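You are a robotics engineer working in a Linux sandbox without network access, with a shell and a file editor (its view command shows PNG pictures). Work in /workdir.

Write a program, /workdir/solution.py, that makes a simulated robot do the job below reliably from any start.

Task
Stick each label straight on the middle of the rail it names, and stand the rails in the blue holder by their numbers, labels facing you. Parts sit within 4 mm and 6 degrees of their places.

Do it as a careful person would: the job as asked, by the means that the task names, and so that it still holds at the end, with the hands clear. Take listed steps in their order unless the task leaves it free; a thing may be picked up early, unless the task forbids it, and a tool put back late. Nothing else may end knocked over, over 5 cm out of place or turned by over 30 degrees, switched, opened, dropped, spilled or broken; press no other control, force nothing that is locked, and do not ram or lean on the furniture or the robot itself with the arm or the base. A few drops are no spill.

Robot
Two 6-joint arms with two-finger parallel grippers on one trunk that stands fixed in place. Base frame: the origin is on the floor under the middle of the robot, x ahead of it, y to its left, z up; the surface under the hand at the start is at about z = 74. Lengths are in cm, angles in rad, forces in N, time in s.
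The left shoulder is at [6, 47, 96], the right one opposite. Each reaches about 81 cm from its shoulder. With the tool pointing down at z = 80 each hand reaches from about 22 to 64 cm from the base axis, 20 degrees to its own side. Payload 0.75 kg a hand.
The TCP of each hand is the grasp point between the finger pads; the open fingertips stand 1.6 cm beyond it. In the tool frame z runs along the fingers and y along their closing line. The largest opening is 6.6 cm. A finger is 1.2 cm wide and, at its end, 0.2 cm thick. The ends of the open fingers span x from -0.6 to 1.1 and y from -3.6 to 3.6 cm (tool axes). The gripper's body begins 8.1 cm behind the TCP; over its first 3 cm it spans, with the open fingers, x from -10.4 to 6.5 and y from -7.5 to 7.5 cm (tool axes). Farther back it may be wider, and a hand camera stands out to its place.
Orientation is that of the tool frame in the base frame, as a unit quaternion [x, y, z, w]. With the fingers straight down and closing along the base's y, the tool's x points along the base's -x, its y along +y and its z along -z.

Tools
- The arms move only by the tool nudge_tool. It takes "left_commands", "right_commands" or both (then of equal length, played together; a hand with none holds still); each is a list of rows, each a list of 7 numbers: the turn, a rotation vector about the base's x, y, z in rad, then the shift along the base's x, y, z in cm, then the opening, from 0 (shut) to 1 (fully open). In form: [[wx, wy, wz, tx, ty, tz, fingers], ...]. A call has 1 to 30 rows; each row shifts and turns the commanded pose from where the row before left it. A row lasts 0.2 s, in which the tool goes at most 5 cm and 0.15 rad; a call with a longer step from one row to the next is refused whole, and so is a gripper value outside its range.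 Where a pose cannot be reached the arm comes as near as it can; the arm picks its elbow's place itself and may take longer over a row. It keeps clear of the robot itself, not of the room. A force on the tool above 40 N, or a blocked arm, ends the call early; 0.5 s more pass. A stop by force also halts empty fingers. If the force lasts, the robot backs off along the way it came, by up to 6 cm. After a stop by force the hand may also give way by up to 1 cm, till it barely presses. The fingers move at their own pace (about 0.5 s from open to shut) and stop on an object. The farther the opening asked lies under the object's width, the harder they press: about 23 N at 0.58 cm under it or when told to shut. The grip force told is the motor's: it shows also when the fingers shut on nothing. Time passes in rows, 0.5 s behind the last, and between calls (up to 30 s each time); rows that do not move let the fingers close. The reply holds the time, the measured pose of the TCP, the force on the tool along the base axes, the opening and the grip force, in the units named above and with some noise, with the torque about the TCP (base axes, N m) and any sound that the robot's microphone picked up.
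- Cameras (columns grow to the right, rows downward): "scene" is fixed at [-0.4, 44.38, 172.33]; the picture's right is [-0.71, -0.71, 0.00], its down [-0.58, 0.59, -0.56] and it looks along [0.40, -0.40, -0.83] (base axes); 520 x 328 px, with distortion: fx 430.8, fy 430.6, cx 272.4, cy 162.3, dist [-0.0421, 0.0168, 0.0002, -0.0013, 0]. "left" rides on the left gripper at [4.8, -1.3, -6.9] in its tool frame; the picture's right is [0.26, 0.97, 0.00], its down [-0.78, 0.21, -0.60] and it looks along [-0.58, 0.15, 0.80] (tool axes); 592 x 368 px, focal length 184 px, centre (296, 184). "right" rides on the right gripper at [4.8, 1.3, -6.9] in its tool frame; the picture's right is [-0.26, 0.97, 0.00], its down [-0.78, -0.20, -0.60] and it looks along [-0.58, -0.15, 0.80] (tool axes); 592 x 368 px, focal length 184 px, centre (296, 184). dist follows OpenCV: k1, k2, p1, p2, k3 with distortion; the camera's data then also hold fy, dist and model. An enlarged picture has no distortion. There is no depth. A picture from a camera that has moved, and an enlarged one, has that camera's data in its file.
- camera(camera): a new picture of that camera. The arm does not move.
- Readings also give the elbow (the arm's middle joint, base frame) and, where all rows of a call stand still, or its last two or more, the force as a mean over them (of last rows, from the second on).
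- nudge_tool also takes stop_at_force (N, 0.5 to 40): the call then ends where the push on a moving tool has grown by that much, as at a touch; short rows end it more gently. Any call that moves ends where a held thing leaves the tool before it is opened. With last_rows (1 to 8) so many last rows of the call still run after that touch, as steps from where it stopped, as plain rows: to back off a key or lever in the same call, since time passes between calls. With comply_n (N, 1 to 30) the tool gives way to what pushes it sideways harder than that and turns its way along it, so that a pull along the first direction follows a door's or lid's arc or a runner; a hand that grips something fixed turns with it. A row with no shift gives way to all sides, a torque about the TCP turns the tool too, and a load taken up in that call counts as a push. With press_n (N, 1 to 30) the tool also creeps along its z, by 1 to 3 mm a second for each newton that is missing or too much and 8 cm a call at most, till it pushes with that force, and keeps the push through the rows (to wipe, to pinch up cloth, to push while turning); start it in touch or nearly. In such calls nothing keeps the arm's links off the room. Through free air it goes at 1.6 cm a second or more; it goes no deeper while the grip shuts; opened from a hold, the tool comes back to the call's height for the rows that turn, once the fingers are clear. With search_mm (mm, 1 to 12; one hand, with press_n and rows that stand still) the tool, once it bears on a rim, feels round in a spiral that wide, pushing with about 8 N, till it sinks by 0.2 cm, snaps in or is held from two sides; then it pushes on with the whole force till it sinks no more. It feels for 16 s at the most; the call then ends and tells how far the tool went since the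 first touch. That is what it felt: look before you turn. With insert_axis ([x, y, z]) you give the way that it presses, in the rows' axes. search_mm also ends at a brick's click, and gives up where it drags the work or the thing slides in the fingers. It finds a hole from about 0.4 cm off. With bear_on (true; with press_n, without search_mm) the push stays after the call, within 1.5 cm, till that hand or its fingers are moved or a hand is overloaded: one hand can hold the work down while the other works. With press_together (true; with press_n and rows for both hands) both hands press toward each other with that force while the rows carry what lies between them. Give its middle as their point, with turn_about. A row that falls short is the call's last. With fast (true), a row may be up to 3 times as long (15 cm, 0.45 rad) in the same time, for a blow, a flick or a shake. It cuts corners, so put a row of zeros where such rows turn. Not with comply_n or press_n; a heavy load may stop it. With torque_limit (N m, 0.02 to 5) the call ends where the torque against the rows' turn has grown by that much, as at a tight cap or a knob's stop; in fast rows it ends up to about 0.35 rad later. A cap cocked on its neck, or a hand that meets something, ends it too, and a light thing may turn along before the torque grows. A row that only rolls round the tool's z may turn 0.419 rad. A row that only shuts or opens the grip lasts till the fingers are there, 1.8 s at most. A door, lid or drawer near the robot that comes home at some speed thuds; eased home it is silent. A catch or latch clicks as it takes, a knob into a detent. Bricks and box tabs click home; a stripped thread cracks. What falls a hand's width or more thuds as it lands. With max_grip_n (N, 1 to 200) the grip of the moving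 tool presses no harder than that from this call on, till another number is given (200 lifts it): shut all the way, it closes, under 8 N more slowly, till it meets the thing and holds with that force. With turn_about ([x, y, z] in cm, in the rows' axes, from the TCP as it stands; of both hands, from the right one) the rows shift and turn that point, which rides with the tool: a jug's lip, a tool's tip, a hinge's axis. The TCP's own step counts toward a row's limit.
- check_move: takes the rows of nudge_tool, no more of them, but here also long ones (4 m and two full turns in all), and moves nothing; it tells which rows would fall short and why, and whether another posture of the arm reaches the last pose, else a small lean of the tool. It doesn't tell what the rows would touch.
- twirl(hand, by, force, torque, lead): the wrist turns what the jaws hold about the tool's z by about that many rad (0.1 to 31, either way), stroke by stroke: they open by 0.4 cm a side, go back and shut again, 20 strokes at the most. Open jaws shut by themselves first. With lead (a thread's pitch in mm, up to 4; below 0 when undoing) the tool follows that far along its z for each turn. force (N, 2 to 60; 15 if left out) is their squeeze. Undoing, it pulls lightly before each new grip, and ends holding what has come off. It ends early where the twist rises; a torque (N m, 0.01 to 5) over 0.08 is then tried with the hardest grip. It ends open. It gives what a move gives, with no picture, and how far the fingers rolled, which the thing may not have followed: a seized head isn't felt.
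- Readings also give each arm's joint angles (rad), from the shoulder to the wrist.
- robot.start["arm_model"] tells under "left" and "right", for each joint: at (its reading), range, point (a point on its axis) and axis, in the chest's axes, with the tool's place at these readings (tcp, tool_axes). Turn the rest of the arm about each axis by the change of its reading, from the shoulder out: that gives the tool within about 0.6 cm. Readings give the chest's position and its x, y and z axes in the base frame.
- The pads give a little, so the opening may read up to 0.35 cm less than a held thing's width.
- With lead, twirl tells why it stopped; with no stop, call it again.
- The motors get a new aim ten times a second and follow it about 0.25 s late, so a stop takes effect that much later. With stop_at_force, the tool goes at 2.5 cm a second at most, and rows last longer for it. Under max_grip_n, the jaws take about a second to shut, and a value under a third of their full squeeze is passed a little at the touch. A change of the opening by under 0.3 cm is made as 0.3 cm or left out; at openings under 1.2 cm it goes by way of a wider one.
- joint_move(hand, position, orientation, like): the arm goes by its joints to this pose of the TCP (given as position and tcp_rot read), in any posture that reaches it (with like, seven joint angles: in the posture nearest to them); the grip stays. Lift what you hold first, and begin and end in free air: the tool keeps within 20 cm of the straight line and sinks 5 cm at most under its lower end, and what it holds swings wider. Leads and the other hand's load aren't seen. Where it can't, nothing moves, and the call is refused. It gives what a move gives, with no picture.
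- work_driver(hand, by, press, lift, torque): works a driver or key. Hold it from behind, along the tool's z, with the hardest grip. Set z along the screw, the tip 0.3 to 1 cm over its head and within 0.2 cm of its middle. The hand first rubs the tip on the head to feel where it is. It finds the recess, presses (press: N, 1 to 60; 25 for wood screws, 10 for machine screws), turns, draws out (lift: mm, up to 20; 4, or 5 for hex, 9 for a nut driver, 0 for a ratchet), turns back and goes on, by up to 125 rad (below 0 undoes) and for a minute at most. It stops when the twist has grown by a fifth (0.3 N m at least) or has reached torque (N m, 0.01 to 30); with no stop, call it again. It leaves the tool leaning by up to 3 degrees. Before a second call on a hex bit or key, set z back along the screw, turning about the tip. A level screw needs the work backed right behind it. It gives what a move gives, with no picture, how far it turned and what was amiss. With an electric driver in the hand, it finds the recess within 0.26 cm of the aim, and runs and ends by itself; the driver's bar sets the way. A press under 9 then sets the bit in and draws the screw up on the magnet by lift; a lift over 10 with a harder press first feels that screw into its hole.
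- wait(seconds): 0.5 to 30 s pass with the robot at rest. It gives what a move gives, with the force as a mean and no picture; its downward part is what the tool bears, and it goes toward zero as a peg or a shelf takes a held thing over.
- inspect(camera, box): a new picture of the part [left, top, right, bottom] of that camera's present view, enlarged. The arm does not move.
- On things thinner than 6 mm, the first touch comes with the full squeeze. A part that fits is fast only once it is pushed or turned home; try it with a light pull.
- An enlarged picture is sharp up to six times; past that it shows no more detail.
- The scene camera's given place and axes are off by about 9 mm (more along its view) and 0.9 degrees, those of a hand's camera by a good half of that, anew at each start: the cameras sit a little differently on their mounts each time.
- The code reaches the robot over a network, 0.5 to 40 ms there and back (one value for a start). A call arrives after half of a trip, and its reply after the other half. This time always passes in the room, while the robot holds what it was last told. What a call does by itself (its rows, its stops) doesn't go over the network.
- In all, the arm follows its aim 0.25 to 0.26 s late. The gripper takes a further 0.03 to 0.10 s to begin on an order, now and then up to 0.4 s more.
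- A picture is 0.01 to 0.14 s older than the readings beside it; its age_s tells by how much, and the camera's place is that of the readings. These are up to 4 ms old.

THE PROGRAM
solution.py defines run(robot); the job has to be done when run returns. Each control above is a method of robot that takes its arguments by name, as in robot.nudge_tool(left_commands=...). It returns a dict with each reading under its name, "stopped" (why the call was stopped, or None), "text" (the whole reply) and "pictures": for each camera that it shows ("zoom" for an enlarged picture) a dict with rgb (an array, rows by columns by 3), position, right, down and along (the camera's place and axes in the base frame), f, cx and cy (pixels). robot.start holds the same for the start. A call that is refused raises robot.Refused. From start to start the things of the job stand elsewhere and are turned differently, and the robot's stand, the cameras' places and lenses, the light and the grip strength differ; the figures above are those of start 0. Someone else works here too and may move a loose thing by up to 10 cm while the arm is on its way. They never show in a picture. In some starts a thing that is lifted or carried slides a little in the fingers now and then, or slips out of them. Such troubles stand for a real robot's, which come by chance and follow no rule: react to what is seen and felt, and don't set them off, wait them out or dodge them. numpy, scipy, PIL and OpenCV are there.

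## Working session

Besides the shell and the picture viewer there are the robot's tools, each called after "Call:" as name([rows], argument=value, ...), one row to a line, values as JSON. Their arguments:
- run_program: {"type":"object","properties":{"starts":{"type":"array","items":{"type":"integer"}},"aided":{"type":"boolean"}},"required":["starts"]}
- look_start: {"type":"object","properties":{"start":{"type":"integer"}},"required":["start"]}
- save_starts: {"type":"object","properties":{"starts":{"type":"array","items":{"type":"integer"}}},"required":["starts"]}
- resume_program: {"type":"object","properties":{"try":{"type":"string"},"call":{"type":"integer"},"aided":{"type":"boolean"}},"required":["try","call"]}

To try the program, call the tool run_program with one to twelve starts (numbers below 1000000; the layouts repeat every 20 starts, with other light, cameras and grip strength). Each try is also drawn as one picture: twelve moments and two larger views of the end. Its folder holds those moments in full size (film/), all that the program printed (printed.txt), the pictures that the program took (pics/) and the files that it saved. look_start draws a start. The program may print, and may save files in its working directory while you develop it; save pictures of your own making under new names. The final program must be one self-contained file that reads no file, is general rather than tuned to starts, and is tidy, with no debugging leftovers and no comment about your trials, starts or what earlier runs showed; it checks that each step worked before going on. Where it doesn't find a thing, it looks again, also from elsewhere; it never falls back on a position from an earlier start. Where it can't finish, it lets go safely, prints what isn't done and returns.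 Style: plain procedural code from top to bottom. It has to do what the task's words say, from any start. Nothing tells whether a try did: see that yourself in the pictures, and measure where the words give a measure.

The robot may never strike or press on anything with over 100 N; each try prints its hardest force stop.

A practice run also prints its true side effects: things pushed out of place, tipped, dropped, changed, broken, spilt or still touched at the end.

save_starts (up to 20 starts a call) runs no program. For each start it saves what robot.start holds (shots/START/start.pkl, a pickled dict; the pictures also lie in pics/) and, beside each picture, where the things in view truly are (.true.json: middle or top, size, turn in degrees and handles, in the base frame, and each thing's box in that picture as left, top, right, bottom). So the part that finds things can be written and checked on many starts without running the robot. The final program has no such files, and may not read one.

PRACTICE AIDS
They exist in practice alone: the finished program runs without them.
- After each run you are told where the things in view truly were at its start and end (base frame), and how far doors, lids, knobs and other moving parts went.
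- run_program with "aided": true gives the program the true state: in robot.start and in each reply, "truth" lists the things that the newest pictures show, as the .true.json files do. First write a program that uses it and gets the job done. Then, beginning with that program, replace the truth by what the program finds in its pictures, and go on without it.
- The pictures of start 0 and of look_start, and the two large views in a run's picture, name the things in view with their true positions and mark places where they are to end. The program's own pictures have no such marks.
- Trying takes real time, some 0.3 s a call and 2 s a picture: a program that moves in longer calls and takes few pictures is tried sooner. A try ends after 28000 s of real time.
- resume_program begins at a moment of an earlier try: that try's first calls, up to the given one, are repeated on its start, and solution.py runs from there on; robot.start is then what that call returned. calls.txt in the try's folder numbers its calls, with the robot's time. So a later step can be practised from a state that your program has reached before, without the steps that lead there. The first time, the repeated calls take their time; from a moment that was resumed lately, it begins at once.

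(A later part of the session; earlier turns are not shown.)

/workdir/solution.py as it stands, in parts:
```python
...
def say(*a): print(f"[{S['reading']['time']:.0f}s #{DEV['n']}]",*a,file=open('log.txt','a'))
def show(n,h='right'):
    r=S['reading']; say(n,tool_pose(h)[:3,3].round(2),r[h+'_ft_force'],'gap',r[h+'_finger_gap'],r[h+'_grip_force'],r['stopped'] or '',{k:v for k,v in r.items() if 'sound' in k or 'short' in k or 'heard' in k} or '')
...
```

```bash
cd /workdir && cat src/g_rails.py; cat sm7.py lg2.sh callat.sh; python3 sm7.py 173_ | cut -c1-260
```

```text
# ---------------------------------------------------------------- handling the rails

def check_place(hand, name, planned):
    """Measure a thing that the hand is about to work on; it has to be where the plan has it."""
    here = tool_pose(hand)
    seen = sight(look(hand), name)
    if not seen:
        slide(hand, shift(z=3) @ here, within=None)
        search(name, [hand] + [other for other in HANDS if other != hand])
    off = difference(planned, place(name))
    say("check", name, off[[0, 1, 5]].round(2), seen)  # DEV
    if S["where"][name] != "table" or norm(off[:2]) > 1.5 or norm(off[3:]) > 0.12:
        raise Trouble(f"the {name} is not where it was")
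    if not seen:
        take_turn(hand)
        travel(hand, here, 0.15)


def grips(hand, name):
    """Whether the rail is between the fingers; if not, it has to be looked for."""
    if abs(gap(hand) - RAIL_WIDTH) < 0.35:
        return True
    if S["where"][name] == hand:
        set_place(name, pose(name))
        S["fallen"].add(name)
    S["lost"].add(name)
    return False


def check_grip(hand, name):
    if not grips(hand, name):
        raise Trouble(f"the {name} rail is not in the fingers")


def mask_held(view, name):
    cover(view, view["hidden"], apply(inv(mount(view["hand"])) @ in_hand(), corners(shape(name)[0][1])), 2)
    return view


def sight_held(hand, name, box=None):
    """Measure how the rail lies in the hand; returns the picture, or None if it doesn't show that."""
    for part in (box, None):
        check_grip(hand, name)
        view = look(hand, part)
        for scale, share in ((1, 0.86), (4, 0.75), (1, 0.6)):
            add_unknown("slip", value("slip") * (0, 1, 1, 1, 0, 0),
                        (0.05, 0.25 * scale, 0.15 * scale, 0.04 * scale, 0.01, 0.01))
            if measure(view, in_sight(view, name, pose(name), model_of(name)),
                       lambda x: inv(mount(hand, x)) @ in_hand(x), ["slip", hand + " camera"], view["hidden"],
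                       least=(40, share)):
                say("slip", value("slip").round(2))  # DEV
                return view
        say("held rail not measured")  # DEV
        set_grip(hand, 0)
    check_grip(hand, name)
    return None


def check_held(hand, name, box=None):
    view = sight_held(hand, name, box)
    if view is None:
        raise Trouble(f"can't see how the {name} rail lies in the hand")
    return view


def haul(hand, name, poses):
    """Take the held rail through poses."""
    if not slide(hand, *[T @ inv(in_hand()) for T in poses], step=2.0, within=None):
        raise Trouble(f"the {hand} arm was stopped with the {name} rail")


def take(hand, name, G):
    """Grip a lying rail across its width."""
    planned = place(name)
    take_turn(hand)
    set_grip(hand, FULL_GAP)
    travel(hand, UP @ planned @ G)
    check_place(hand, name, planned)
    slide(hand, shift(z=2.4) @ place(name) @ G, within=0.15)
    check_place(hand, name, place(name))
    if not creep(hand, place(name) @ G):
        raise Trouble(f"the fingers met something at the {name} rail")
    set_grip(hand, 0)
    show("shut", hand)  # DEV
    check_grip(hand, name)
    S["where"][name], S["grasp"], S["way"] = hand, G, [place(name)]
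    add_unknown("slip", np.zeros(6), np.zeros(6))


def put_down(hand, name, T):
    """Lay the held rail at T, from over it, and let go."""
    sight_held(hand, name)
    slide(hand, shift(z=1.2) @ T @ inv(in_hand()), within=0.25)
    slide(hand, shift(z=0.05) @ T @ inv(in_hand()), step=1.0, within=None)
    check_grip(hand, name)
    set_place(name, pose(name))
    set_grip(hand, FULL_GAP)
    S["fallen"].discard(name)
    slide(hand, UP @ tool_pose(hand), within=None)
    check_place(hand, name, place(name))


def put_back(hand, name):
    """Take a held rail back the way it came and let go of it."""
    check_grip(hand, name)
    nearest = 1 + np.argmin([norm(difference(pose(name), T) * (1, 1, 1, 15, 15, 15)) for T in S["way"][1:]])
    travel(hand, S["way"][nearest] @ inv(in_hand()))
    haul(hand, name, S["way"][nearest:0:-1])
    put_down(hand, name, S["way"][0])


def carry(name, hand, G, lift, goal):
    planned = place(name)
    take(hand, name, G)
    S["way"] += [place(name) @ inv(planned) @ T for T in lift]
    haul(hand, name, S["way"][1:])
    check_held(hand, name)
    travel(hand, UP @ goal @ G)
    put_down(hand, name, goal)
    S["tried"].add((name, *np.round(goal[:2, 3])))


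def shove(name, hand, G, way):
    """Push a rail along the table, out of a tight spot."""
    planned = place(name)
    take_turn(hand)
    set_grip(hand, 4)
    travel(hand, UP @ planned @ G)
    check_place(hand, name, planned)
    set_grip(hand, 0)
    T = place(name)
    if creep(hand, T @ G):
        creep(hand, T @ way @ shift(*0.8 * unit(way[:3, 3])) @ G, 0.7)
        set_place(name, T @ way, (0.7, 0.7, 0.1))
    slide(hand, UP @ tool_pose(hand), within=None)
    set_grip(hand, 4)
    check_place(hand, name, T @ way)


def sight_over_holder(hand, name):
    """Measure the held rail and the holder; False if the holder doesn't show."""
    view = check_held(hand, name, FINGER_BOX)
    seen = refine(mask_held(view, name), "holder")
    if not seen:
        doubt("holder")
        seen = refine(mask_held(look(hand), name), "holder")
    say("end", apply(inv(over_pocket(name, 0) @ shift(y=-RAIL_LENGTH[name] / 2)) @ pose(name), (0, -RAIL_LENGTH[name] / 2, 0)).round(2), S["reading"][hand + "_ft_force"])  # DEV
    return seen


def insert(hand, name):
    """Line the rail up over its pocket and lower it; where it catches on the rim, lift it and try
    again a little aside."""
    for x, z in ((0, 0), (0, 0), (0, 1), (0, -1), (1, 0), (-1, 0), (1, 1), (-1, -1), (1, -1), (-1, 1)):
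        aside, seen = shift(0.45 * x, 0, 0.4 * z), False
        for height in (1.2, 0.7):
            slide(hand, over_pocket(name, height) @ aside @ inv(in_hand()), step=1.0, within=0.12 * height)
            seen |= sight_over_holder(hand, name)
        if not seen:
            S["lost"].add("holder")
            raise Trouble(f"the holder is not under the {name} rail")
        for height in (0.45, 0.2, -0.05):
            slide(hand, over_pocket(name, height) @ aside @ inv(in_hand()), within=None)
        for depth in (0.9, 2.4, HOLDER_HEIGHT - POCKET_FLOOR):
            slide(hand, over_pocket(name, -depth) @ aside @ inv(in_hand()), step=1.0, within=None)
            sight_over_holder(hand, name)
            if over_pocket(name, 0)[2, 3] - pose(name)[2, 3] < 0.7 * depth - 0.15:
                break
        else:
            return
    raise Trouble(f"the {name} rail won't go into its pocket")


def stand(name, hand, G, twist, trail):
    """Take a rail by its top end, raise it and lower it into its pocket."""
    take(hand, name, G)
    poses = raising(name, place(name), twist, trail)
    S["way"] = poses + way_to_holder(name, poses[-1])
    haul(hand, name, S["way"][1:CLEAR_OF_TABLE + 1])
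    check_held(hand, name, FINGER_BOX)
    haul(hand, name, S["way"][CLEAR_OF_TABLE + 1:-1])
    slide(hand, S["way"][-2] @ inv(in_hand()), step=1.0, within=0.5)
    haul(hand, name, S["way"][-1:])
    doubt("holder")
    sight_over_holder(hand, name)
    insert(hand, name)
    set_grip(hand, 6.3)
    S["where"][name] = "holder"
    slide(hand, tool_pose(hand) @ shift(z=-4), within=None)
    if not is_standing(look(hand), name):
        S["lost"].add(name)
        raise Trouble(f"the {name} rail doesn't stand in its pocket")
import sys,re,glob
for pat in sys.argv[1:]:
  for d in sorted(glob.glob(f'runs/{pat}*')):
    try: L=open(d+'/log.txt').read().split('\n')
    except: continue
    out=[d[5:8]+'_'+d[14:], 'ND%d'%open(d+'/printed.txt').read().count('Not done')]
    for l in L:
        if not l.startswith('['): continue
        t,r=l.split(']',1); r=r.strip(); k=t.split('#')[1]; v=[float(x) for x in re.findall(r'-?\d+\.?\d*',r)]
        if r.startswith('pick'): out+=['|#'+k+r[5:7]+r[-2:]]
        if r.startswith('carry'): out.append('c'+r.split()[2][0].upper())
        if r.startswith('shove'): out.append('shove')
        if r.startswith('pushed'): out.append('pushed')
        if r.startswith('raise'): out.append('*')
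        if r.startswith('trace') and '|' in r and int(r.split(',')[-1])>15: out.append('loose')
        if r.startswith('STOP'): out.append('<left tool>' if 'left the tool' in r else '<'+r[:60]+'>')
        if r.startswith('peel'): out.append(r.replace(' ',''))
        if r.startswith('aim'): out.append(f'a{10*v[1]:.0f}')
        if r.startswith('RELEASE'): out.append(f"r{10*v[1]:.0f}"+(f" {100*v[3]:.0f}>{100*v[6]:.0f}" if len(v)==9 else r[8:])+(f' H{v[-1]}' if v[-1]>.2 else ''))
        if r.startswith('LABEL'): out.append('=%.0f,%.0f,%.0f'%tuple(100*x for x in v))
        if r.startswith('SETBACK'):
            s='<'+r[8:].replace('the ','')[:40]+'>'
            if s!=out[-1]: out+=['#'+k,s]
        if r.startswith('held rail not'): out.append('unmeasured')
    print(*out)
bash lg.sh runs/$1 | awk -F'[# ]' -v a=$2 -v b=$3 '/^#/ && ($2>=a && $2<=b)' | sed 's/| dab [-0-9. ]*//g; s/match //' | cut -c1-${4:-150}
# run, view number -> call number
awk -v n=$2 '$4=="camera"||$4=="inspect"{print $1,$2,$4}' runs/$1/calls.txt | awk -v t=$(grep -m1 "#$2\]" runs/$1/log.txt | sed 's/^\[//; s/s .*//') '$2>t-2 && $2<t+2'
173_244 ND0 cR |#28gr75 a5 peel a4 r2 -2>1 =4,1,-1 * cL |#64oa70 a2 r-11 0>-4 =-7,-5,-0 * cL |#94wh70 a3 peel a2 r-2 -7>-6 =-3,-6,1 * cL |#127wa75 a1 r7 -2>-10 =4,-10,0 cR *
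173_245 ND1 cR |#28gr75 a3 r-10 -10>-25 =-8,-25,-0 * cL |#57oa65 a2 peel a2 r-8 -11>-19 =-17,-19,-1 cR * cL |#100wh70 a3 r2 10>-71 H0.3 =6,-70,1 =7,-69,1 =7,-68,1 cR * cL |#147wa75 a3 r19 7>1 =2,1,-2 cR *
173_246 ND2 cR |#28gr75 a2 r-3 23>-1 =-2,-1,-1 * cL |#60oa55 a2 r-1 -2>-10 =-10,-10,0 * cL |#89wh75 #92 <white label stayed on dispenser> #92 <white label doesn't stand out from dispe> cL |#97wa70 a0 r16 -6>-14 =2,-16,-2 * #121 <white label doesn't stand out f
173_247 ND0 cR |#28gr65 a2 r5 8>7 =10,7,0 * cL cR |#64oa55 a1 r5 10>9 =12,8,-1 * cL |#94wh70 a3 r-0 8>9 =-3,7,0 * cR |#124wa55 a2 r-6 22>2 =-2,3,3 *
173_248 ND0 |#23gr75 a2 r3 -3>-4 =-7,-5,-1 * cL #50 <left arm is held back> cL |#57oa55 a4 r11 23>4 =-18,3,-2 * cL |#87wh75 a4 r7 5>-1 =11,-1,1 * cL #114 <left arm is held back> cL |#121wa50 a3 r2 20>10 =-2,10,-0 *
173_249 ND2 cR |#28gr75 #40 <grey label is not in fingers> cR |#45oa55 a2 r-23 6>6 =-6,7,-0 cR * cL cR |#86wh65 loose a1 r2 7>-4 =1,-4,1 shove shove #106 <no way to handle white rail where it lie> cR |#111wa70 a2 r8 8>-4 =6,-4,-2 cR * #147 <grey label doesn't 
173_250 ND0 cR |#28gr70 loose a1 r-3 -7>-14 =-4,-13,-0 * cL #54 <oak is not where it was> cL |#59oa75 a2 r5 14>9 =-7,8,-1 * cL |#90wh50 a-1 r-6 -7>-5 =-15,-5,0 cL #107 <fingers met something at white rail> cL * cL |#151wa70 loose a-0 r-19 -9>-19 =-1,-18,3 cR *
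173_251 ND0 cR |#28gr55 a-0 r-1 7>9 =-5,9,-0 * cR |#57oa55 loose a2 peel a3 r3 -13>-3 =8,-3,-1 * cL pushed pushed |#103wh75 a3 r-1 14>-9 =8,-9,-1 cL * cR |#144wa55 a3 r5 10>-2 =-1,-2,-1 *
173_252 ND1 cR #24 <grey is not where it was> cR |#29gr60 a-0 peel a-2 <STOP row 6 (right hand): 44 N (the re [30.3 -9.8 78.2] 6.58 > #54 <grey rail is not where it was> r-37grey [ 0.3 -3.7] [ 0.   -0.01  0.  ] False 0.1 cR * cL #83 <oak rail is not in fingers
173_253 ND0 cR |#28gr55 loose a4 r-15 2>2 =-6,2,-1 * cL |#60oa55 a3 r7 2>-4 =3,-3,1 * cL |#92wh55 loose a-1 r-3 10>-9 =1,-9,0 * cR |#123wa55 loose a2 r1 8>3 =-3,1,-0 *
173_256 ND0 cR |#28gr75 a4 r5 18>1 =-11,1,-1 * cL |#58oa55 a1 r1 15>9 =10,8,-1 * cL |#90wh70 a4 r5 7>1 =-3,0,-0 * cL |#119wa75 a2 r6 9>2 =-10,1,1 * <left tool> #139 <left arm was stopped with walnut rail> *
173_260 ND0 cR <left tool> #25 <right arm was stopped with grey rail> cR |#31gr50 a2 r-6 -5>-6 =-5,-7,1 * <left tool> #47 <right arm was stopped with grey rail> * <left tool> #50 <right arm was stopped with grey rail> cL |#55oa75 a-4 r12 -11>-8 =17,-10,1 cR * 
```

```bash
cd /workdir && for s in 245:white 252:grey; do r=${s%:*}; n=${s#*:}; echo == $s; grep -n -B3 -A1 "RELEASE $n" runs/173_start$r/log.txt | cut -c1-900 | head -8; done; grep " rt " runs/173_start245/log.txt | sed -n 3p;  grep " rt " runs/173_start252/log.txt | sed -n 1p; echo; grep -A6 "pick grey" runs/173_start249/log.txt | cut -c1-700; sed -n '/#29\]/,/#55\]/p' runs/173_start252/log.txt | cut -c1-260
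```

```text
== 245:white
209-[688s #112] rt -18,10|r0 4,h17,t2; -20,7|r-2 2,h13,t0; -22,5|r-2 2,h12,t1; -22,5|r-2 2,h12,t1; -24,2|r-3 1,h9,t8; -26,2|r-3 0,h10,t9; -27,2|r-3 -1,h10,t9; -29,1|r-3 -3,h10,t9; -31,1^-8,6|r-3 -3,h10,t9; -32,1^-5,3|r-3 -5,h10,t9; -34,2^-2,3|r-3 -6,h11,t1; -35,4^1,3|r-4 -6,h12,t3; -34,6^5,3|r-5 -6,h14,t3; -35,9^8,3|r-5 -7,h3,t3; P-61,14^4,3|r1 -7,h3,t3;
210-[691s #114] match white [ 0.03 -0.71] [0.6 0. ] 0.95
211-[691s #114] tip [ 0.39 -3.03  4.73] ('rail true-est', [-0.13, 0.05], [26.5, -12.1], 'label', [0.09, -0.7, 1.1])
212:[691s #114] RELEASE white [-0.1  0.2] [-0.11  0.1  -0.  ] [ 0.06 -0.71  0.01] 0.3
213-[701s #114] dab [ 26.02 -11.97  77.77] [-0.8, -2.5, 7.9] gap 1.17 0.1  
== 252:grey
74-[343s #60] standing [-0.25  0.04 -0.27 -0.04 -0.01 -0.  ] 13 0.19
75-[353s #63] match grey [ 0.06 -0.28] [3.7 0. ] 0.38
76-[353s #63] tip [-0.56 -3.65  4.71] ('rail true-est', [0.22, 0.11], [31.3, -8.2], 'label', [-0.38, -2.07, 1.0])
77:[353s #63] RELEASE grey [ 0.3 -3.7] [ 0.   -0.01  0.  ] False 0.1
78-[362s #63] dab [31.49 -8.15 77.42] [-1.2, -2.2, 8.6] gap 1.24 1.3  
[688s #112] rt -18,10|r0 4,h17,t2; -20,7|r-2 2,h13,t0; -22,5|r-2 2,h12,t1; -22,5|r-2 2,h12,t1; -24,2|r-3 1,h9,t8; -26,2|r-3 0,h10,t9; -27,2|r-3 -1,h10,t9; -29,1|r-3 -3,h10,t9; -31,1^-8,6|r-3 -3,h10,t9; -32,1^-5,3|r-3 -5,h10,t9; -34,2^-2,3|r-3 -6,h11,t1; -35,4^1,3|r-4 -6,h12,t3; -34,6^5,3|r-5 -6,h14,t3; -35,9^8,3|r-5 -7,h3,t3; P-61,14^4,3|r1 -7,h3,t3;
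[293s #53] rt -23,12|r0 -1,h14,t10; -23,9|r-4 -1,h10,t0; -23,7|r-5 0,h8,t0; -23,6|r-5 0,h8,t0; -23,6|r-5 0,h8,t0; -23,7|r-7 -1,h9,t0; -22,9|r-9 0,h11,t0; -22,9|r-11 0,h12,t0; -21,10|r-14 1,h13,t0; -20,11|r-20 1,h14,t0; -19,11|r-24 2,h16,t0; -17,13|r-28 3,h17,t0; -16,14|r-30 3,h18,t0; -16,14|r-31 3,h18,t0; -15,14|r-33 4,h18,t0; P-21,13^44,3|r-39 21,h1,t0;

[170s #28] pick grey 75
[170s #29] check dispenser [ 0.09 -0.01 -0.  ] True
[171s #30] check dispenser [ 0.02 -0.02 -0.  ] True
[183s #30] pinch 0.0 29.3 [3.0, -1.6, 1.4]
[183s #30] trace 1,-83|0,0,0 48,14|2,10,0 65,79|3,14,0 82,94|6,15,15 81,90|7,15,15 75,81|6,14,14 76,85|6,15,14 76,85|7,15,15 74,84|6,15,13 117,102|6,16,2
[184s #31] depth 0.42 [-0.13  1.19]
[184s #31] match grey [ 0.81 -0.33] [-6.  0.] 0.41
[158s #29] check grey [ 0.03  0.02 -0.  ] True
[158s #29] short {60: 0}
[169s #29] short {60: 0}
[171s #29] pick grey 60
[171s #30] check dispenser [-0.04 -0.1   0.  ] True
[174s #31] check dispenser [ 0.02  0.03 -0.  ] True
[182s #31] pinch 0.0 18.9 [4.2, 1.3, 0.2]
[182s #31] trace 23,-62|0,0,0 43,14|1,7,0 61,43|1,10,0 62,56|2,11,11 49,38|1,10,10 50,49|1,11,11 96,83|0,12,3
[184s #32] depth 0.76 [0.05 0.99]
[184s #32] match grey [-0.06  1.23] [-8.9  0. ] 0.07
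[184s #32] match grey [0.95 1.14] [10.5  0. ] 0.39
[184s #32] match grey [ 0.38 -0.19] [15.4  0. ] 0.44
[197s #33] check grey [-0.1  -0.11  0.  ] True
[208s #35] check grey [ 0.07  0.   -0.  ] False
[219s #36] match grey [0.83 1.71] [-1.1 26.9] 0.91
[219s #36] tip [ 0.35 -0.81  3.18] ('rail true-est', [0.15, -0.0], [32.3, -11.9], 'label', [-0.05, 1.36, 3.0])
[226s #37] match grey [-0.58 -0.72] [ 1.4 28.6] 0.94
[226s #37] tip [-0.6  -2.85  2.83] ('rail true-est', [0.02, 0.06], [32.3, -11.9], 'label', [-1.01, -0.79, 2.6])
[228s #38] match grey [-0.   -0.28] [-0.2 22.4] 0.96
[228s #38] tip [-0.04 -2.27  2.17] ('rail true-est', [-0.0, 0.02], [32.3, -11.9], 'label', [-0.29, 0.07, 2.1])
[231s #39] match grey [0.19 0.42] [-1.1  5.4] 0.98
[231s #39] tip [ 0.06 -1.88  1.26] ('rail true-est', [-0.14, 0.01], [32.3, -11.9], 'label', [0.03, 0.51, 1.6])
[231s #39] aim [-0.04 -0.05  0.02]
[231s #40] match grey [0.25 0.44] [-0.2  5.6] 0.98
[231s #40] tip [ 0.2  -1.86  1.26] ('rail true-est', [-0.03, 0.03], [32.3, -11.9], 'label', [0.02, 0.51, 1.6])
[231s #40] peel
[240s #41] match grey [0.98 2.07] [-3.3 31. ] 0.83
[240s #41] tip [ 0.18 -0.8   3.73] ('rail true-est', [0.16, -0.03], [32.3, -11.9], 'label', [-0.24, 1.41, 3.5])
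[248s #42] match grey [-0.45 -0.84] [ 1.4 27.2] 0.91
[248s #42] tip [-0.7  -3.48  3.32] ('rail true-est', [-0.09, 0.0], [32.3, -11.9], 'label', [-0.95, -1.3, 3.0])
[251s #43] match grey [-0.23 -0.82] [ 0.1 27.8] 0.94
[251s #43] tip [-0.31 -2.79  2.56] ('rail true-est', [-0.09, 0.03], [32.3, -11.9], 'label', [-0.44, -0.51, 2.2])
[255s #44] match grey [-0.1   0.13] [-0.6 18. ] 0.97
[255s #44] tip [-0.11 -2.02  2.02] ('rail true-est', [-0.08, 0.03], [32.3, -11.9], 'label', [-0.34, 0.29, 2.0])
[258s #45] match grey [ 0.08 -0.04] [ 0.2 13.6] 0.98
[258s #45] tip [ 0.14 -2.2   1.73] ('rail true-est', [-0.13, 0.02], [32.3, -11.9], 'label', [-0.07, 0.12, 1.9])
[260s #46] match grey [ 0.12 -0.01] [-0.2 13.9] 0.98
[260s #46] tip [ 0.11 -2.21  1.75] ('rail true-est', [-0.13, -0.01], [32.3, -11.9], 'label', [-0.07, 0.12, 1.9])
[262s #47] match grey [-0.01 -0.08] [-0.6 15.4] 0.98
[262s #47] tip [-0.02 -2.26  1.87] ('rail true-est', [-0.1, 0.05], [32.3, -11.9], 'label', [-0.1, 0.03, 1.9])
[264s #48] match grey [-0.08 -0.05] [ 0.8 13.2] 0.98
[264s #48] tip [ 0.05 -2.34  1.6 ] ('rail true-est', [-0.01, 0.02], [32.3, -11.9], 'label', [-0.22, -0.05, 1.8])
[267s #49] match grey [ 0.11 -0.13] [ 0.6 14. ] 0.98
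[267s #49] tip [ 0.21 -2.33  1.64] ('rail true-est', [-0.02, 0.02], [32.3, -11.9], 'label', [-0.02, -0.1, 1.8])
[269s #50] match grey [ 0.03 -0.03] [-0.2 10.7] 0.98
[269s #50] tip [ 0.06 -2.27  1.44] ('rail true-est', [-0.05, -0.0], [32.3, -11.9], 'label', [-0.1, 0.02, 1.7])
[272s #51] match grey [0.04 0.02] [-0.2  5.7] 0.98
[272s #51] tip [ 0.02 -2.32  1.23] ('rail true-est', [-0.05, 0.0], [32.3, -11.9], 'label', [-0.19, 0.05, 1.6])
[272s #51] aim [-0.01 -0.15  0.03]
[272s #52] match grey [0.04 0.02] [-0.1  5.9] 0.98
[272s #52] tip [ 0.04 -2.3   1.23] ('rail true-est', [-0.03, 0.02], [32.3, -11.9], 'label', [-0.19, 0.05, 1.6])
[276s #53] match grey [-0.01 -0.01] [0.1 5.5] 0.98
[276s #53] tip [ 0.03 -2.33  1.21] ('rail true-est', [-0.04, 0.06], [32.3, -12.0], 'label', [-0.12, -0.07, 1.6])
[293s #53] STOP row 6 (right hand): 44 N (the re [30.3 -9.8 78.2] 6.58 press<release_label<stick_label<advance<work<run
[293s #53] dab [30.29 -9.75 78.17] [-0.2, 0.3, -0.9] gap 6.58 0.1 stopped in row 6 (right hand): the force on the tool passed its limit at 44 N (the readings are from after the stop); the commanded pose is now the measured one 
[293s #53] rt -23,12|r0 -1,h14,t10; -23,9|r-4 -1,h10,t0; -23,7|r-5 0,h8,t0; -23,6|r-5 0,h8,t0; -23,6|r-5 0,h8,t0; -23,7|r-7 -1,h9,t0; -22,9|r-9 0,h11,t0; -22,9|r-11 0,h12,t0; -21,10|r-14 1,h13,t0; -20,11|r-20 1,h14,t0; -19,11|r-24 2,h16,t0; -17,13|r-28 3,h17,t
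[296s #54] SETBACK the grey rail is not where it was
[296s #54]   reading None [6.6, 6.58]
[296s #54]   truth [[31.3, -8.2, 74.9], -164.0, 0]
[306s #55] standing [ 0.15 -0.02  0.1   0.01 -0.   -0.01] 37 0.29
```

```bash
cd /workdir && cat src/d_room.py src/e_survey.py; cat pl3.py | head -40
```

```text
# ---------------------------------------------------------------- keeping clear

# balls (x, y, z, radius) that fill a shut finger, the hand and a label held by its end
FINGER_BALLS = np.array([(0.05, 0.1, 1.4, 0.2), (0.7, 0.1, 1.4, 0.2), (-0.2, 0.3, 0.5, 0.3), (0.8, 0.35, 0.5, 0.35),
                         (-0.4, 0.5, -0.6, 0.45), (0.8, 0.6, -0.6, 0.55), (-0.7, 0.8, -2, 0.7), (0.9, 1, -2, 0.9),
                         (-1, 1.3, -4, 1.2), (1.5, 1.4, -4, 1.4), (-1.3, 1.6, -6.3, 1.6), (1.3, 1.6, -6.3, 1.6)])
HAND_BALLS = np.array([(x, y, -9.4, 1.7) for x in (-1, 1.2) for y in (-6.2, -3.7, -1.2, 1.2, 3.7, 6.2)]
                      + [(5.4, -1.3, -7.7, 1.6), (5.4, 1.3, -7.7, 1.6), (-8.6, 0, -11.9, 2.9), (-4.8, 0, -13, 2.4),
                         (0, 0, -12.5, 3.2), (0, 0, -16, 3.6), (0, 0, -20, 3.8)])
LABEL_BALLS = np.array([(x, 0, z, 0.6) for x in (-1.2, 0.4, 2) for z in (2.6, 4.4, 6.2)])
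CLUTTER_TOP = 101.0
WRIST_BEND = 0.25       # the wrist is kept this far from straight, where the robot can't steer it
EASY_RANGE = np.array([[-2.97, -1.73, 0.6, -2.97, WRIST_BEND, -2.97], [2.97, 1.15, 2.86, 2.97, 2.14, 2.97]])


def map_table(views):
    """From several pictures: how far each cell is from the table's rim, and from unknown things on it."""
    plans = np.array([from_above(view, 0, ()) for view in views])
    green = cv2.morphologyEx(np.uint8((plans == KINDS.index("table")).any(0)), cv2.MORPH_OPEN, np.ones((5, 5)))
    _, parts, sizes, _ = cv2.connectedComponentsWithStats(green)
    top = np.zeros_like(green)
    cv2.fillConvexPoly(top, cv2.convexHull(cv2.findNonZero(np.uint8(parts == 1 + sizes[1:, 4].argmax()))), 1)
    clutter = top * (1 - green) * (plans != KINDS.index("unseen")).any(0)
    clutter = cv2.morphologyEx(clutter, cv2.MORPH_OPEN, np.ones((9, 9)))
    S["to rim"], S["to clutter"] = (cv2.distanceTransform(m, cv2.DIST_L2, 5) * CELL for m in (top, 1 - clutter))


def on_map(name, points):
    cells = np.clip(np.rint((points[:, :2] - GRID[0, 0]) / CELL).astype(int), 0, np.array(GRID.shape[1::-1]) - 1)
    return S[name][cells[:, 1], cells[:, 0]]


def rail_balls(name, T):
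    end = RAIL_LENGTH[name] / 2 - 0.7
    middles = apply(T, [(x, y, 0) for x in (-2.05, 0, 2.05) for y in np.linspace(-end, end, int(end) + 2)])
    return np.c_[middles, np.full(len(middles), 0.9)]


def room(but=()):
    """The boxes to keep clear of, stacked for room_around."""
    frames, halves = zip(*boxes(but))
    return inv(np.array(frames)), np.array(halves)


def room_around(balls, obstacles):
    """How near the balls come to each of the boxes, and to the unknown things."""
    frames, halves = obstacles
    points = balls[:, :3]
    out = np.abs(points @ frames[:, :3, :3].transpose(0, 2, 1) + frames[:, None, :3, 3]) - halves[:, None]
    to_boxes = norm(np.maximum(out, 0), axis=2) + np.minimum(out.max(2), 0)
    to_clutter = np.maximum(on_map("to clutter", points), points[:, 2] - CLUTTER_TOP)
    return (np.vstack([to_boxes, to_clutter]) - balls[:, 3]).min(1)


def clearance(hand, q, obstacles, opening, load=None):
    """How near the arm, and the balls that it carries, come to each obstacle, to the arm itself and to the
    table, which the fingers' ends may touch."""
    q = q + joint_errors(hand, q)
    T, shoulder = forward(hand, q), SHOULDER[hand]
    finger = FINGER_BALLS + (0, opening / 2, 0, 0)
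    tool = np.vstack([finger, finger * (1, -1, 1, 1), HAND_BALLS] + ([] if load is None else [load]))
    tool[:, :3] = apply(T, tool[:, :3])
    elbow = apply(shift(*shoulder) @ about_z(q[0]) @ about_y(q[1] + ELBOW_BEND), (0, 0, UPPER_ARM))
    forearm = np.c_[np.linspace(elbow, apply(T, (0, 0, -HAND)), 6), np.full(6, 3.6)]
    trunk = np.vstack([np.c_[np.linspace(shoulder, elbow, 7)[:6], [4.5, 4, 3.5, 3, 3, 3]], (*shoulder[:2], 87, 7)])
    to_self = norm(tool[:, None, :3] - trunk[:, :3], axis=2) - tool[:, 3:] - trunk[:, 3]
    body = tool[2 * len(finger):2 * len(finger) + len(HAND_BALLS)]
    lowest = min((body[:, 2] - body[:, 3]).min(), (tool[:, 2] - tool[:, 3]).min() + 1)
    return np.r_[room_around(np.vstack([tool, forearm]), obstacles), to_self.min(), lowest - value("table")[0]]


def reach(hand, T):
    """Joint readings for a pose at which the arm works well; None if there are none."""
    q = joints_for(hand, T)
    return q if q is not None and (q > EASY_RANGE[0]).all() and (q < EASY_RANGE[1]).all() else None


def passable(hand, poses, obstacles, opening, least, load=None, step=2.5):
    """Whether the arm can go straight through the poses with more than the least clearance."""
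    if any(reach(hand, T) is None for T in poses):
        return False
    path = line(hand, [poses[0], *poses], step)
    return bool(path) and all(q[4] > WRIST_BEND and clearance(hand, q, obstacles, opening, load).min() > least
                              for q in path)


def held_by(hand):
    return [name for name, where in S["where"].items() if where == hand]


def route(hand, goal, margin):
    """A joint path to a pose that keeps clear of everything, rising over things where needed."""
    held = held_by(hand)
    load = rail_balls(held[0], in_hand()) if held else LABEL_BALLS if S["label in hand"] and hand == "right" else None
    obstacles, opening = room(held), max(gap(hand), S["grip"][hand] * FULL_GAP)
    start, end = joints(hand), joints_for(hand, goal)
    if end is None:
        return None
    ends = [(forward(hand, q), clearance(hand, q, obstacles, opening, load)) for q in (start, end)]

    low = np.minimum(EASY_RANGE[0], np.minimum(start, end) - 0.05)
    high = np.maximum(EASY_RANGE[1], np.maximum(start, end) + 0.05)

    def clear(path):
        for q in path:
            T = forward(hand, q)
            needed = np.minimum(*[near - 0.3 + 0.1 * norm(T[:3, 3] - E[:3, 3]) for E, near in ends]).clip(max=margin)
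            if (q < low).any() or (q > high).any() or (clearance(hand, q, obstacles, opening, load) < needed).any():
                return False
        return True

    def by_joints(*stops):
        return [q for a, b in zip(stops, stops[1:])
                for q in np.linspace(a, b, int(np.abs((b - a) * (50, 50, 40, 20, 25, 12)).max() / 2.5) + 2)[1:]]

    here = tool_pose(hand)
    rises = sorted(((a, b) for a in (0, 4, 8, 14, 20) for b in (0, 4, 8, 14, 20)), key=sum)
    for a, b in rises if held else ():
        path = line(hand, [here, shift(z=a) @ here, shift(z=b) @ goal, goal], 2.5)
        if path and clear(path):
            return path
    for a, b in rises:
        up, down = line(hand, [here, shift(z=a) @ here]), line(hand, [shift(z=b) @ goal] * 2 + [goal])
        if up and down and clear(path := up + by_joints(up[-1], down[0]) + down):
            return path
    chance = np.random.default_rng(0)
    for _ in range(300):
        stops = [q + chance.normal((0, -0.3, -0.1, 0, 0.2, 0), (0.2, 0.2, 0.2, 0.3, 0.3, 0.3)) for q in (start, end)]
        stops = np.clip(stops, *EASY_RANGE)
        if clear(stops) and clear(path := by_joints(start, *stops, end)):
            return path
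    return None


def travel(hand, goal, within=0.4, margin=2.0):
    path = route(hand, goal, margin)
    if path is None:
        raise Trouble(f"the {hand} arm finds no free way")
    if not follow(hand, path, 2.6 if held_by(hand) else 4.5):
        raise Trouble(f"the {hand} arm was stopped on its way")
    settle(hand, path[-1], within)


# ---------------------------------------------------------------- looking round

# TCP (y toward the arm's own side), heading toward the middle, pitch and roll in degrees
LOOKOUTS = [((32, 15, 106), 20, 92, 0), ((36, 10, 104), 0, 92, -90), ((38, 33, 104), 0, 88, -90),
            ((40, 25, 104), 15, 75, 0), ((32, 47, 106), 0, 92, 0)]
MORE_LOOKOUTS = [((40, 55, 104), 0, 80, -90), ((34, 8, 100), 60, 85, 0), ((34, 25, 100), 0, 108, 0),
                 ((42, 40, 105), 10, 68, 0), ((42, 10, 104), 25, 72, 0), ((34, 30, 100), 30, 95, 90)]
FINGER_BOX = (148, 92, 444, 276)
THINGS = ("holder", "dispenser", *RAIL_LENGTH)
PRINT = np.array([(x, y, 0) for y in np.arange(1.0, 2.9, 0.1) for x in np.arange(-1.85, 1.9, 0.1)])
NUMERALS = {1: [[(0.15, 0.72), (0.52, 0.92), (0.52, 0.08)], [(0.12, 0.08), (0.92, 0.08)]],
            2: [[(0.14, 0.72), (0.27, 0.9), (0.7, 0.9), (0.84, 0.7), (0.66, 0.48), (0.14, 0.08), (0.9, 0.08)]],
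            3: [[(0.14, 0.75), (0.3, 0.92), (0.7, 0.92), (0.83, 0.72), (0.6, 0.53), (0.38, 0.53), (0.7, 0.5),
                 (0.86, 0.28), (0.7, 0.08), (0.28, 0.08), (0.1, 0.25)]],
            4: [[(0.7, 0.02), (0.7, 0.93), (0.1, 0.29), (0.98, 0.29)]]}


def lookout(hand, where, heading, pitch, roll):
    side = 1 if hand == "left" else -1
    return shift(where[0], side * where[1], where[2]) @ pointing(-side * rad(heading), rad(pitch), -side * rad(roll))


def park(hand):
    travel(hand, lookout(hand, *LOOKOUTS[-1]), 1.5)


def take_turn(hand):
    """The arms work one at a time: the other one waits over its own side."""
    if S["working"] not in (hand, None):
        park(S["working"])
    S["working"] = hand


def survey():
    """Find everything, and learn on the way how the arms and cameras really sit."""
    for hand in HANDS:
        park(hand)
    views = []
    for hand in ("right", "left"):
        take_turn(hand)
        close_ups = []
        for k, stand in enumerate(LOOKOUTS):
            travel(hand, lookout(hand, *stand), 1.5)
            set_grip(hand, (FULL_GAP, 3.5)[k % 2])
            close_ups.append(look(hand, FINGER_BOX))
            set_grip(hand, FULL_GAP)
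            views.append(look(hand))
        measure_fingers(hand, close_ups)
    for view in views:
        view["hidden"] = finger_mask(view)
        view["shows"] = [name for name in THINGS if discover(view, name)]
    for hand, stand in product(("right", "left"), MORE_LOOKOUTS):
        if len(S["where"]) < len(THINGS):
            take_turn(hand)
            travel(hand, lookout(hand, *stand), 1.5)
            views.append(look(hand))
            views[-1]["shows"] = [name for name in THINGS if discover(views[-1], name)]
    missing = [name for name in THINGS if name not in S["where"]]
    if "holder" in missing or "dispenser" in missing:
        raise Trouble("can't find the " + " or the ".join(missing))
    for view, name in product(views, list(S["where"])):       # by now, parts of things can be told apart too
        if name not in view["shows"]:
            refine(view, name)
    map_table(views)


def viewpoints(hand, point, distance):
    """Free poses from which the camera looks down at a point, the best first."""
    radial, obstacles = yaw_of(point - SHOULDER[hand]), room()
    load = LABEL_BALLS if S["label in hand"] and hand == "right" else None
    for pitch in (95, 80, 65):
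        for heading, roll in ((0, 0), (0, 90), (0, -90), (45, 0), (-45, 0), (45, 90), (-45, -90)):
            T = shift(*point) @ pointing(radial + rad(heading), rad(pitch), rad(roll)) @ shift(z=-distance)
            if passable(hand, [T], obstacles, FULL_GAP, 3, load):
                yield T


def search(name, hands):
    """Look for a thing that isn't where it was: from over its last place, then from all the lookouts."""
    last = place(name)[:3, 3] if name in S["index"] else np.array([35.0, 0, 75])
    stands = [(hand, T) for hand in hands for T in list(viewpoints(hand, last, 24))[:2]]
    stands += [(hand, lookout(hand, *stand)) for hand in hands for stand in LOOKOUTS + MORE_LOOKOUTS]
    for hand, T in stands:
        take_turn(hand)
        travel(hand, T, 1.5)
        view = look(hand)
        if discover(view, name):
            for other in [other for other, where in S["where"].items() if where == "table" and other != name]:
                find(view, other)
            return
        if name in S["on rail"] and is_standing(view, name):
            S["where"][name] = "holder"
            return
    raise DeadEnd(f"can't find the {name}")


def doubt(name):
    """Allow for a thing having shifted a little, or for the arm erring otherwise in a new posture."""
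    i = S["index"][name]
    S["P"][i, i] += np.diag(np.square((0.5, 0.5, 0.04, *np.multiply((0.2, 0.02, 0.02), leans(name)))))


def sight(view, name):
    """Measure a thing afresh; True if the picture fixes its place well."""
    hand = view["hand"]
    doubt(name)
    if not find(view, name):
        return False
    _, H = sensitivity(lambda x: inv(camera_pose(view, x)) @ place(name, x), [hand, hand + " camera", name], S["x"])
    return np.diag(H @ S["P"] @ H.T)[:2].max() < 0.15 ** 2


def best_match(cost):
    """The one-to-one pairing of rows with columns that costs least."""
    return min(permutations(range(len(cost))), key=lambda p: sum(row[k] for row, k in zip(cost, p)))


def label_patch(view, T, area):
    """The tones in a part of the label that lies at T."""
    x, y = np.meshgrid(np.linspace(*area[:2], 24), np.linspace(*area[2:], 32))
    return tones(sample(view["light"], pixels(view, apply(inv(camera_pose(view)) @ T, np.dstack([x, y, 0 * x])))))


def shades(view, points):
    """The lightness at points given in the camera's axes, and which of them are in sight."""
    uv = pixels(view, points)
    return sample(np.log(view["light"].mean(2)), uv), sample(view["hidden"], uv, 1) == 0


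def copy_print(view, T):
    """The print on the upper part of the label that lies at T."""
    spread = np.diag(np.square((0.2, 0.2, 0.02, 0.005, 0.005, 0.01)))
    seen = fit_edges(view, LABEL_MODEL, inv(camera_pose(view)) @ T, spread, (3, 2, 2), view["hidden"])["pose"]
    return shades(view, apply(seen, [PRINT]))[0][0]


def match_print(view, name, T, tilts=(0,)):
    """Find the upper end of a label that lies near T, and may rise behind that end.  Returns its
    x, y, turn and tilt from there, or None if it isn't seen."""
    end, across, back = inv(camera_pose(view)) @ T @ shift(y=3), PRINT[:, 0], PRINT[:, 1] - 3
    guesses = np.array(list(product(np.arange(-1, 1.1, 0.2), np.arange(-1.6, 1.7, 0.2), (-0.08, 0, 0.08), tilts)))
    steps = np.array(list(product((0, -1, 1), repeat=4))) * (0.1, 0.1, 0.04, 0.08 * (len(tilts) > 1))
    for k in range(14):
        x, y, yaw, tilt = guesses.T[..., None]
        c, s, along = np.cos(yaw), np.sin(yaw), back * np.cos(tilt)
        got, seen = shades(view, apply(end, np.dstack([x + c * across - s * along, y + s * across + c * along,
                                                       -back * np.sin(tilt)])))
        share = seen.mean(1, keepdims=True) + 1e-6
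        a, b = ((v - (v * seen).mean(1, keepdims=True) / share) * seen for v in (got, S["print"][name]))
        likeness = (a * b).sum(1) / np.maximum(norm(a, axis=1), 0.25 * norm(b, axis=1) + 1e-6) / (norm(b, axis=1) + 1e-6)
        likeness *= np.minimum(share[:, 0] / 0.35, 1)
        best = guesses[likeness.argmax()]
        guesses = np.maximum(best + steps * 0.8 ** k, (-9, -9, -9, 0))
    say("match", name, best[:2].round(2), np.degrees(best[2:]).round(1), likeness.max().round(2))  # DEV
    return best if likeness.max() > 0.75 else None


def read_labels(views):
    """Which rail each label names, by its swatch, and which number it bears."""
    numerals = []
    for strokes in NUMERALS.values():
        canvas = np.zeros((32, 24), np.uint8)
        cv2.polylines(canvas, [np.int32(np.multiply(s, (24, 32))) for s in strokes], False, 255, 4)
        numerals.append(cv2.GaussianBlur(np.float32(canvas), (0, 0), 1.5).ravel())
    colour_cost, number_cost, prints = np.zeros((4, 4)), np.zeros((4, 4)), []
    for k in range(4):
        T = place("dispenser") @ label_slot(k)
        clear = [view for view in views if (kinds_at(view, apply(
            inv(camera_pose(view)) @ T, [rectangle(-2, 2, 1, 3)])) != KINDS.index("unseen")).all()]
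        if not clear:
            return False
        prints.append(np.mean([copy_print(view, T) for view in clear], axis=0))
        for view in clear:
            paper = np.median(label_patch(view, T, (-1.9, -1.7, -2.5, 2.5)), axis=(0, 1))
            swatch = np.median(label_patch(view, T, (0.3, 1.4, 1.4, 2.4)), axis=(0, 1)) - paper
            colour_cost[k] += [norm((swatch + COLOURS["white"][0] - COLOURS[name][0]) * (1, 2, 2))
                               for name in RAIL_LENGTH]
            ink = -label_patch(view, T, (-1.62, -0.3, 1.1, 2.78))[..., 0].ravel()
            number_cost[k] -= np.corrcoef(ink, numerals)[0, 1:]
    names = [list(RAIL_LENGTH)[k] for k in best_match(colour_cost)]
    S["on liner"], S["print"] = {name: label_slot(k) for k, name in enumerate(names)}, dict(zip(names, prints))
    S["number"] = {name: k + 1 for name, k in zip(names, best_match(number_cost))}
    say(colour_cost.round(1).tolist(), number_cost.round(1).tolist(), S["number"])  # DEV
    return True


def study_labels():
    """Look closely at the labels from several sides, which also trues up the right arm."""
    take_turn("right")
    views = []
    for heading, pitch, roll, distance in ((0, 95, 0, 14), (35, 70, 0, 14), (-35, 75, 90, 14), (10, 75, 90, 9),
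                                           (-35, 75, 0, 14), (0, 85, 0, 20), (0, 85, -90, 18), (0, 70, 0, 20)):
        T = place("dispenser") @ pointing(rad(90 + heading), rad(pitch), rad(roll)) @ shift(-2, 0, -distance)
        if passable("right", [T], room(), FULL_GAP, 2):
            travel("right", T, 1.0)
            before, view = place("dispenser"), look("right")
            if not (discover(view, "dispenser") or refine(view, "dispenser")):
                search("dispenser", ["right"])
            views = views + [view] if norm(difference(before, place("dispenser"))[:2]) < 1.5 else []
            if len(views) >= 3 and read_labels(views):
                return
    if not read_labels(views):
        raise Trouble("can't read the labels")
from pl2 import *
import glob,re
m.say=lambda *a:None
class Did(Exception): pass
def stub(n):
    def f(*a): raise Did(n,a)
    return f
for n in ('carry','stand','shove','pick_label','stick_label','press_label'): setattr(m,n,stub(n))
def solve(name):
    out=[]
    for _ in range(5):
        try: m.advance(name)
        except Did as d:
            n,a=d.args; out.append(n)
            if n=='carry': set_place(name,a[4])
            elif n=='shove': set_place(name,place(name)@a[3])
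            else: return out
        except Trouble: return out+['DEAD']
    return out+['LOOP']
def moved_place(name,rng):
    T=place(name); ob=room([name])
    for _ in range(200):
        a,r=rng.uniform(0,6.283),rng.uniform(5,10); N=shift(r*np.cos(a),r*np.sin(a))@T
        if all(room_around(rail_balls(name,between(T,N,s)),ob)[:-1].min()>(.7 if s==1 else 0) for s in (.3,.6,1)) and on_map('to rim',rail_balls(name,N)).min()>0: return N
    return T
rng=np.random.default_rng(int(sys.argv[1])); runs={}
for d in sorted(glob.glob('runs/1[0-3]*/state.pkl')):
    d=d.split('/')[1]; L=open(f'runs/{d}/log.txt').readline()
    if "'grey': 4" in L: runs[int(d.split('start')[1])%20]=(d,int(re.search(r'#(\d+)',L)[1]))
for rep in range(int(sys.argv[2])):
  for lay,(d,k) in sorted(runs.items()):
    load(d,k)
    for name in RAIL_LENGTH:
        T0=place(name)
        for phase in ('first','label','stand'):
            S['label in hand']=name if phase=='label' else None
            if phase=='stand': S['on rail'][name]=ON_FACE; S['pressed'].add(name)
            set_place(name,T0); N=moved_place(name,rng); set_place(name,N); t=time.time(); o=solve(name)
            print(d,k,name,phase,*errors(N).round(2),'>'.join(o),round(time.time()-t),flush=True)
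            if phase=='first': set_place(name,T0); solve(name); T0=place(name)
```

```bash
cd /workdir && cp -r src src_old8 && cat > fin.sh <<'E'
cd /workdir; cat src/[a-z]_*.py | grep -v '# DEV$' > solution.py; python3 -m py_compile solution.py; python3 -m pyflakes solution.py 2>&1 | head; grep -n 'DEV\|say(\|show(' solution.py; wc -l solution.py
E
bash fin.sh; nproc
```

```text
python3.13: No module named pyflakes
1949 solution.py
2
```

Call:
run_program(starts=[261,262])

```text
start 261: the program ran to its end; ended at 983 s after 705 calls; force stops 0; side effects: lb label white is still touched; picture: runs/174_start261/film.png
truly, at the start (base frame, cm): walnut rail middle [38.5, -2.7, 74.9], turned -75.0 degrees; walnut rail label middle [25.1, -53.8, 81.6], turned -116.0 degrees; white rail middle [42.3, 23.5, 74.9], turned 79.0 degrees; white rail label middle [30.2, -43.0, 81.6], turned -116.0 degrees; oak rail middle [32.8, 8.7, 74.9], turned -95.0 degrees; oak rail label middle [22.5, -59.2, 81.6], turned -116.0 degrees; grey rail middle [26.2, -26.7, 74.9], turned -3.0 degrees; grey rail label middle [27.6, -48.4, 81.6], turned -116.0 degrees; labelling leaflet middle [67.6, -30.3, 87.3], turned -98.0 degrees; part label dispenser middle [30.1, -52.9, 77.7], turned -116.0 degrees
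truly, at the end (base frame, cm): walnut rail middle [38.5, -2.7, 74.9], turned -75.0 degrees; walnut rail label middle [28.8, -55.6, 81.5], turned -121.0 degrees; white rail middle [20.6, -20.3, 74.9], turned -178.0 degrees; white rail label middle [32.0, -46.7, 102.6], turned 0.0 degrees; oak rail middle [42.0, -26.7, 83.8], turned -90.0 degrees; oak rail label middle [41.1, -26.7, 83.7], turned -90.0 degrees; grey rail middle [42.0, -33.8, 82.3], turned 90.0 degrees; grey rail label middle [41.1, -33.8, 82.3], turned -90.0 degrees; part label dispenser middle [33.9, -55.1, 77.7], turned -121.0 degrees
Not done: the white rail has no label.
Not done: the white rail is not in the holder.
Not done: the walnut rail has no label.
Not done: the walnut rail is not in the holder.

start 262: the program ran to its end; ended at 857 s after 765 calls; force stops 0; side effects: none; picture: runs/174_start262/film.png
truly, at the start (base frame, cm): walnut rail middle [41.0, -0.6, 74.9], turned 93.0 degrees; walnut rail label middle [46.7, -60.6, 81.6], turned -82.0 degrees; white rail middle [43.7, 20.8, 74.9], turned -124.0 degrees; white rail label middle [45.0, -48.7, 81.6], turned -82.0 degrees; oak rail middle [36.8, 8.1, 74.9], turned -89.0 degrees; oak rail label middle [47.6, -66.6, 81.6], turned -82.0 degrees; grey rail middle [29.0, -24.1, 74.9], turned -93.0 degrees; grey rail label middle [45.8, -54.7, 81.6], turned -82.0 degrees
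truly, at the end (base frame, cm): walnut rail middle [46.9, -12.3, 86.8], turned 90.0 degrees; walnut rail label middle [46.0, -12.3, 86.9], turned -90.0 degrees; white rail middle [46.9, -19.5, 85.3], turned -90.0 degrees; white rail label middle [46.0, -19.5, 85.2], turned -90.0 degrees; oak rail middle [46.9, -26.7, 83.8], turned -90.0 degrees; oak rail label middle [46.0, -26.6, 83.8], turned -90.0 degrees; grey rail middle [47.0, -33.9, 82.3], turned -90.0 degrees; grey rail label middle [46.1, -33.9, 82.4], turned -90.0 degrees; part label dispenser middle [50.3, -57.1, 77.7], turned -82.0 degrees
```

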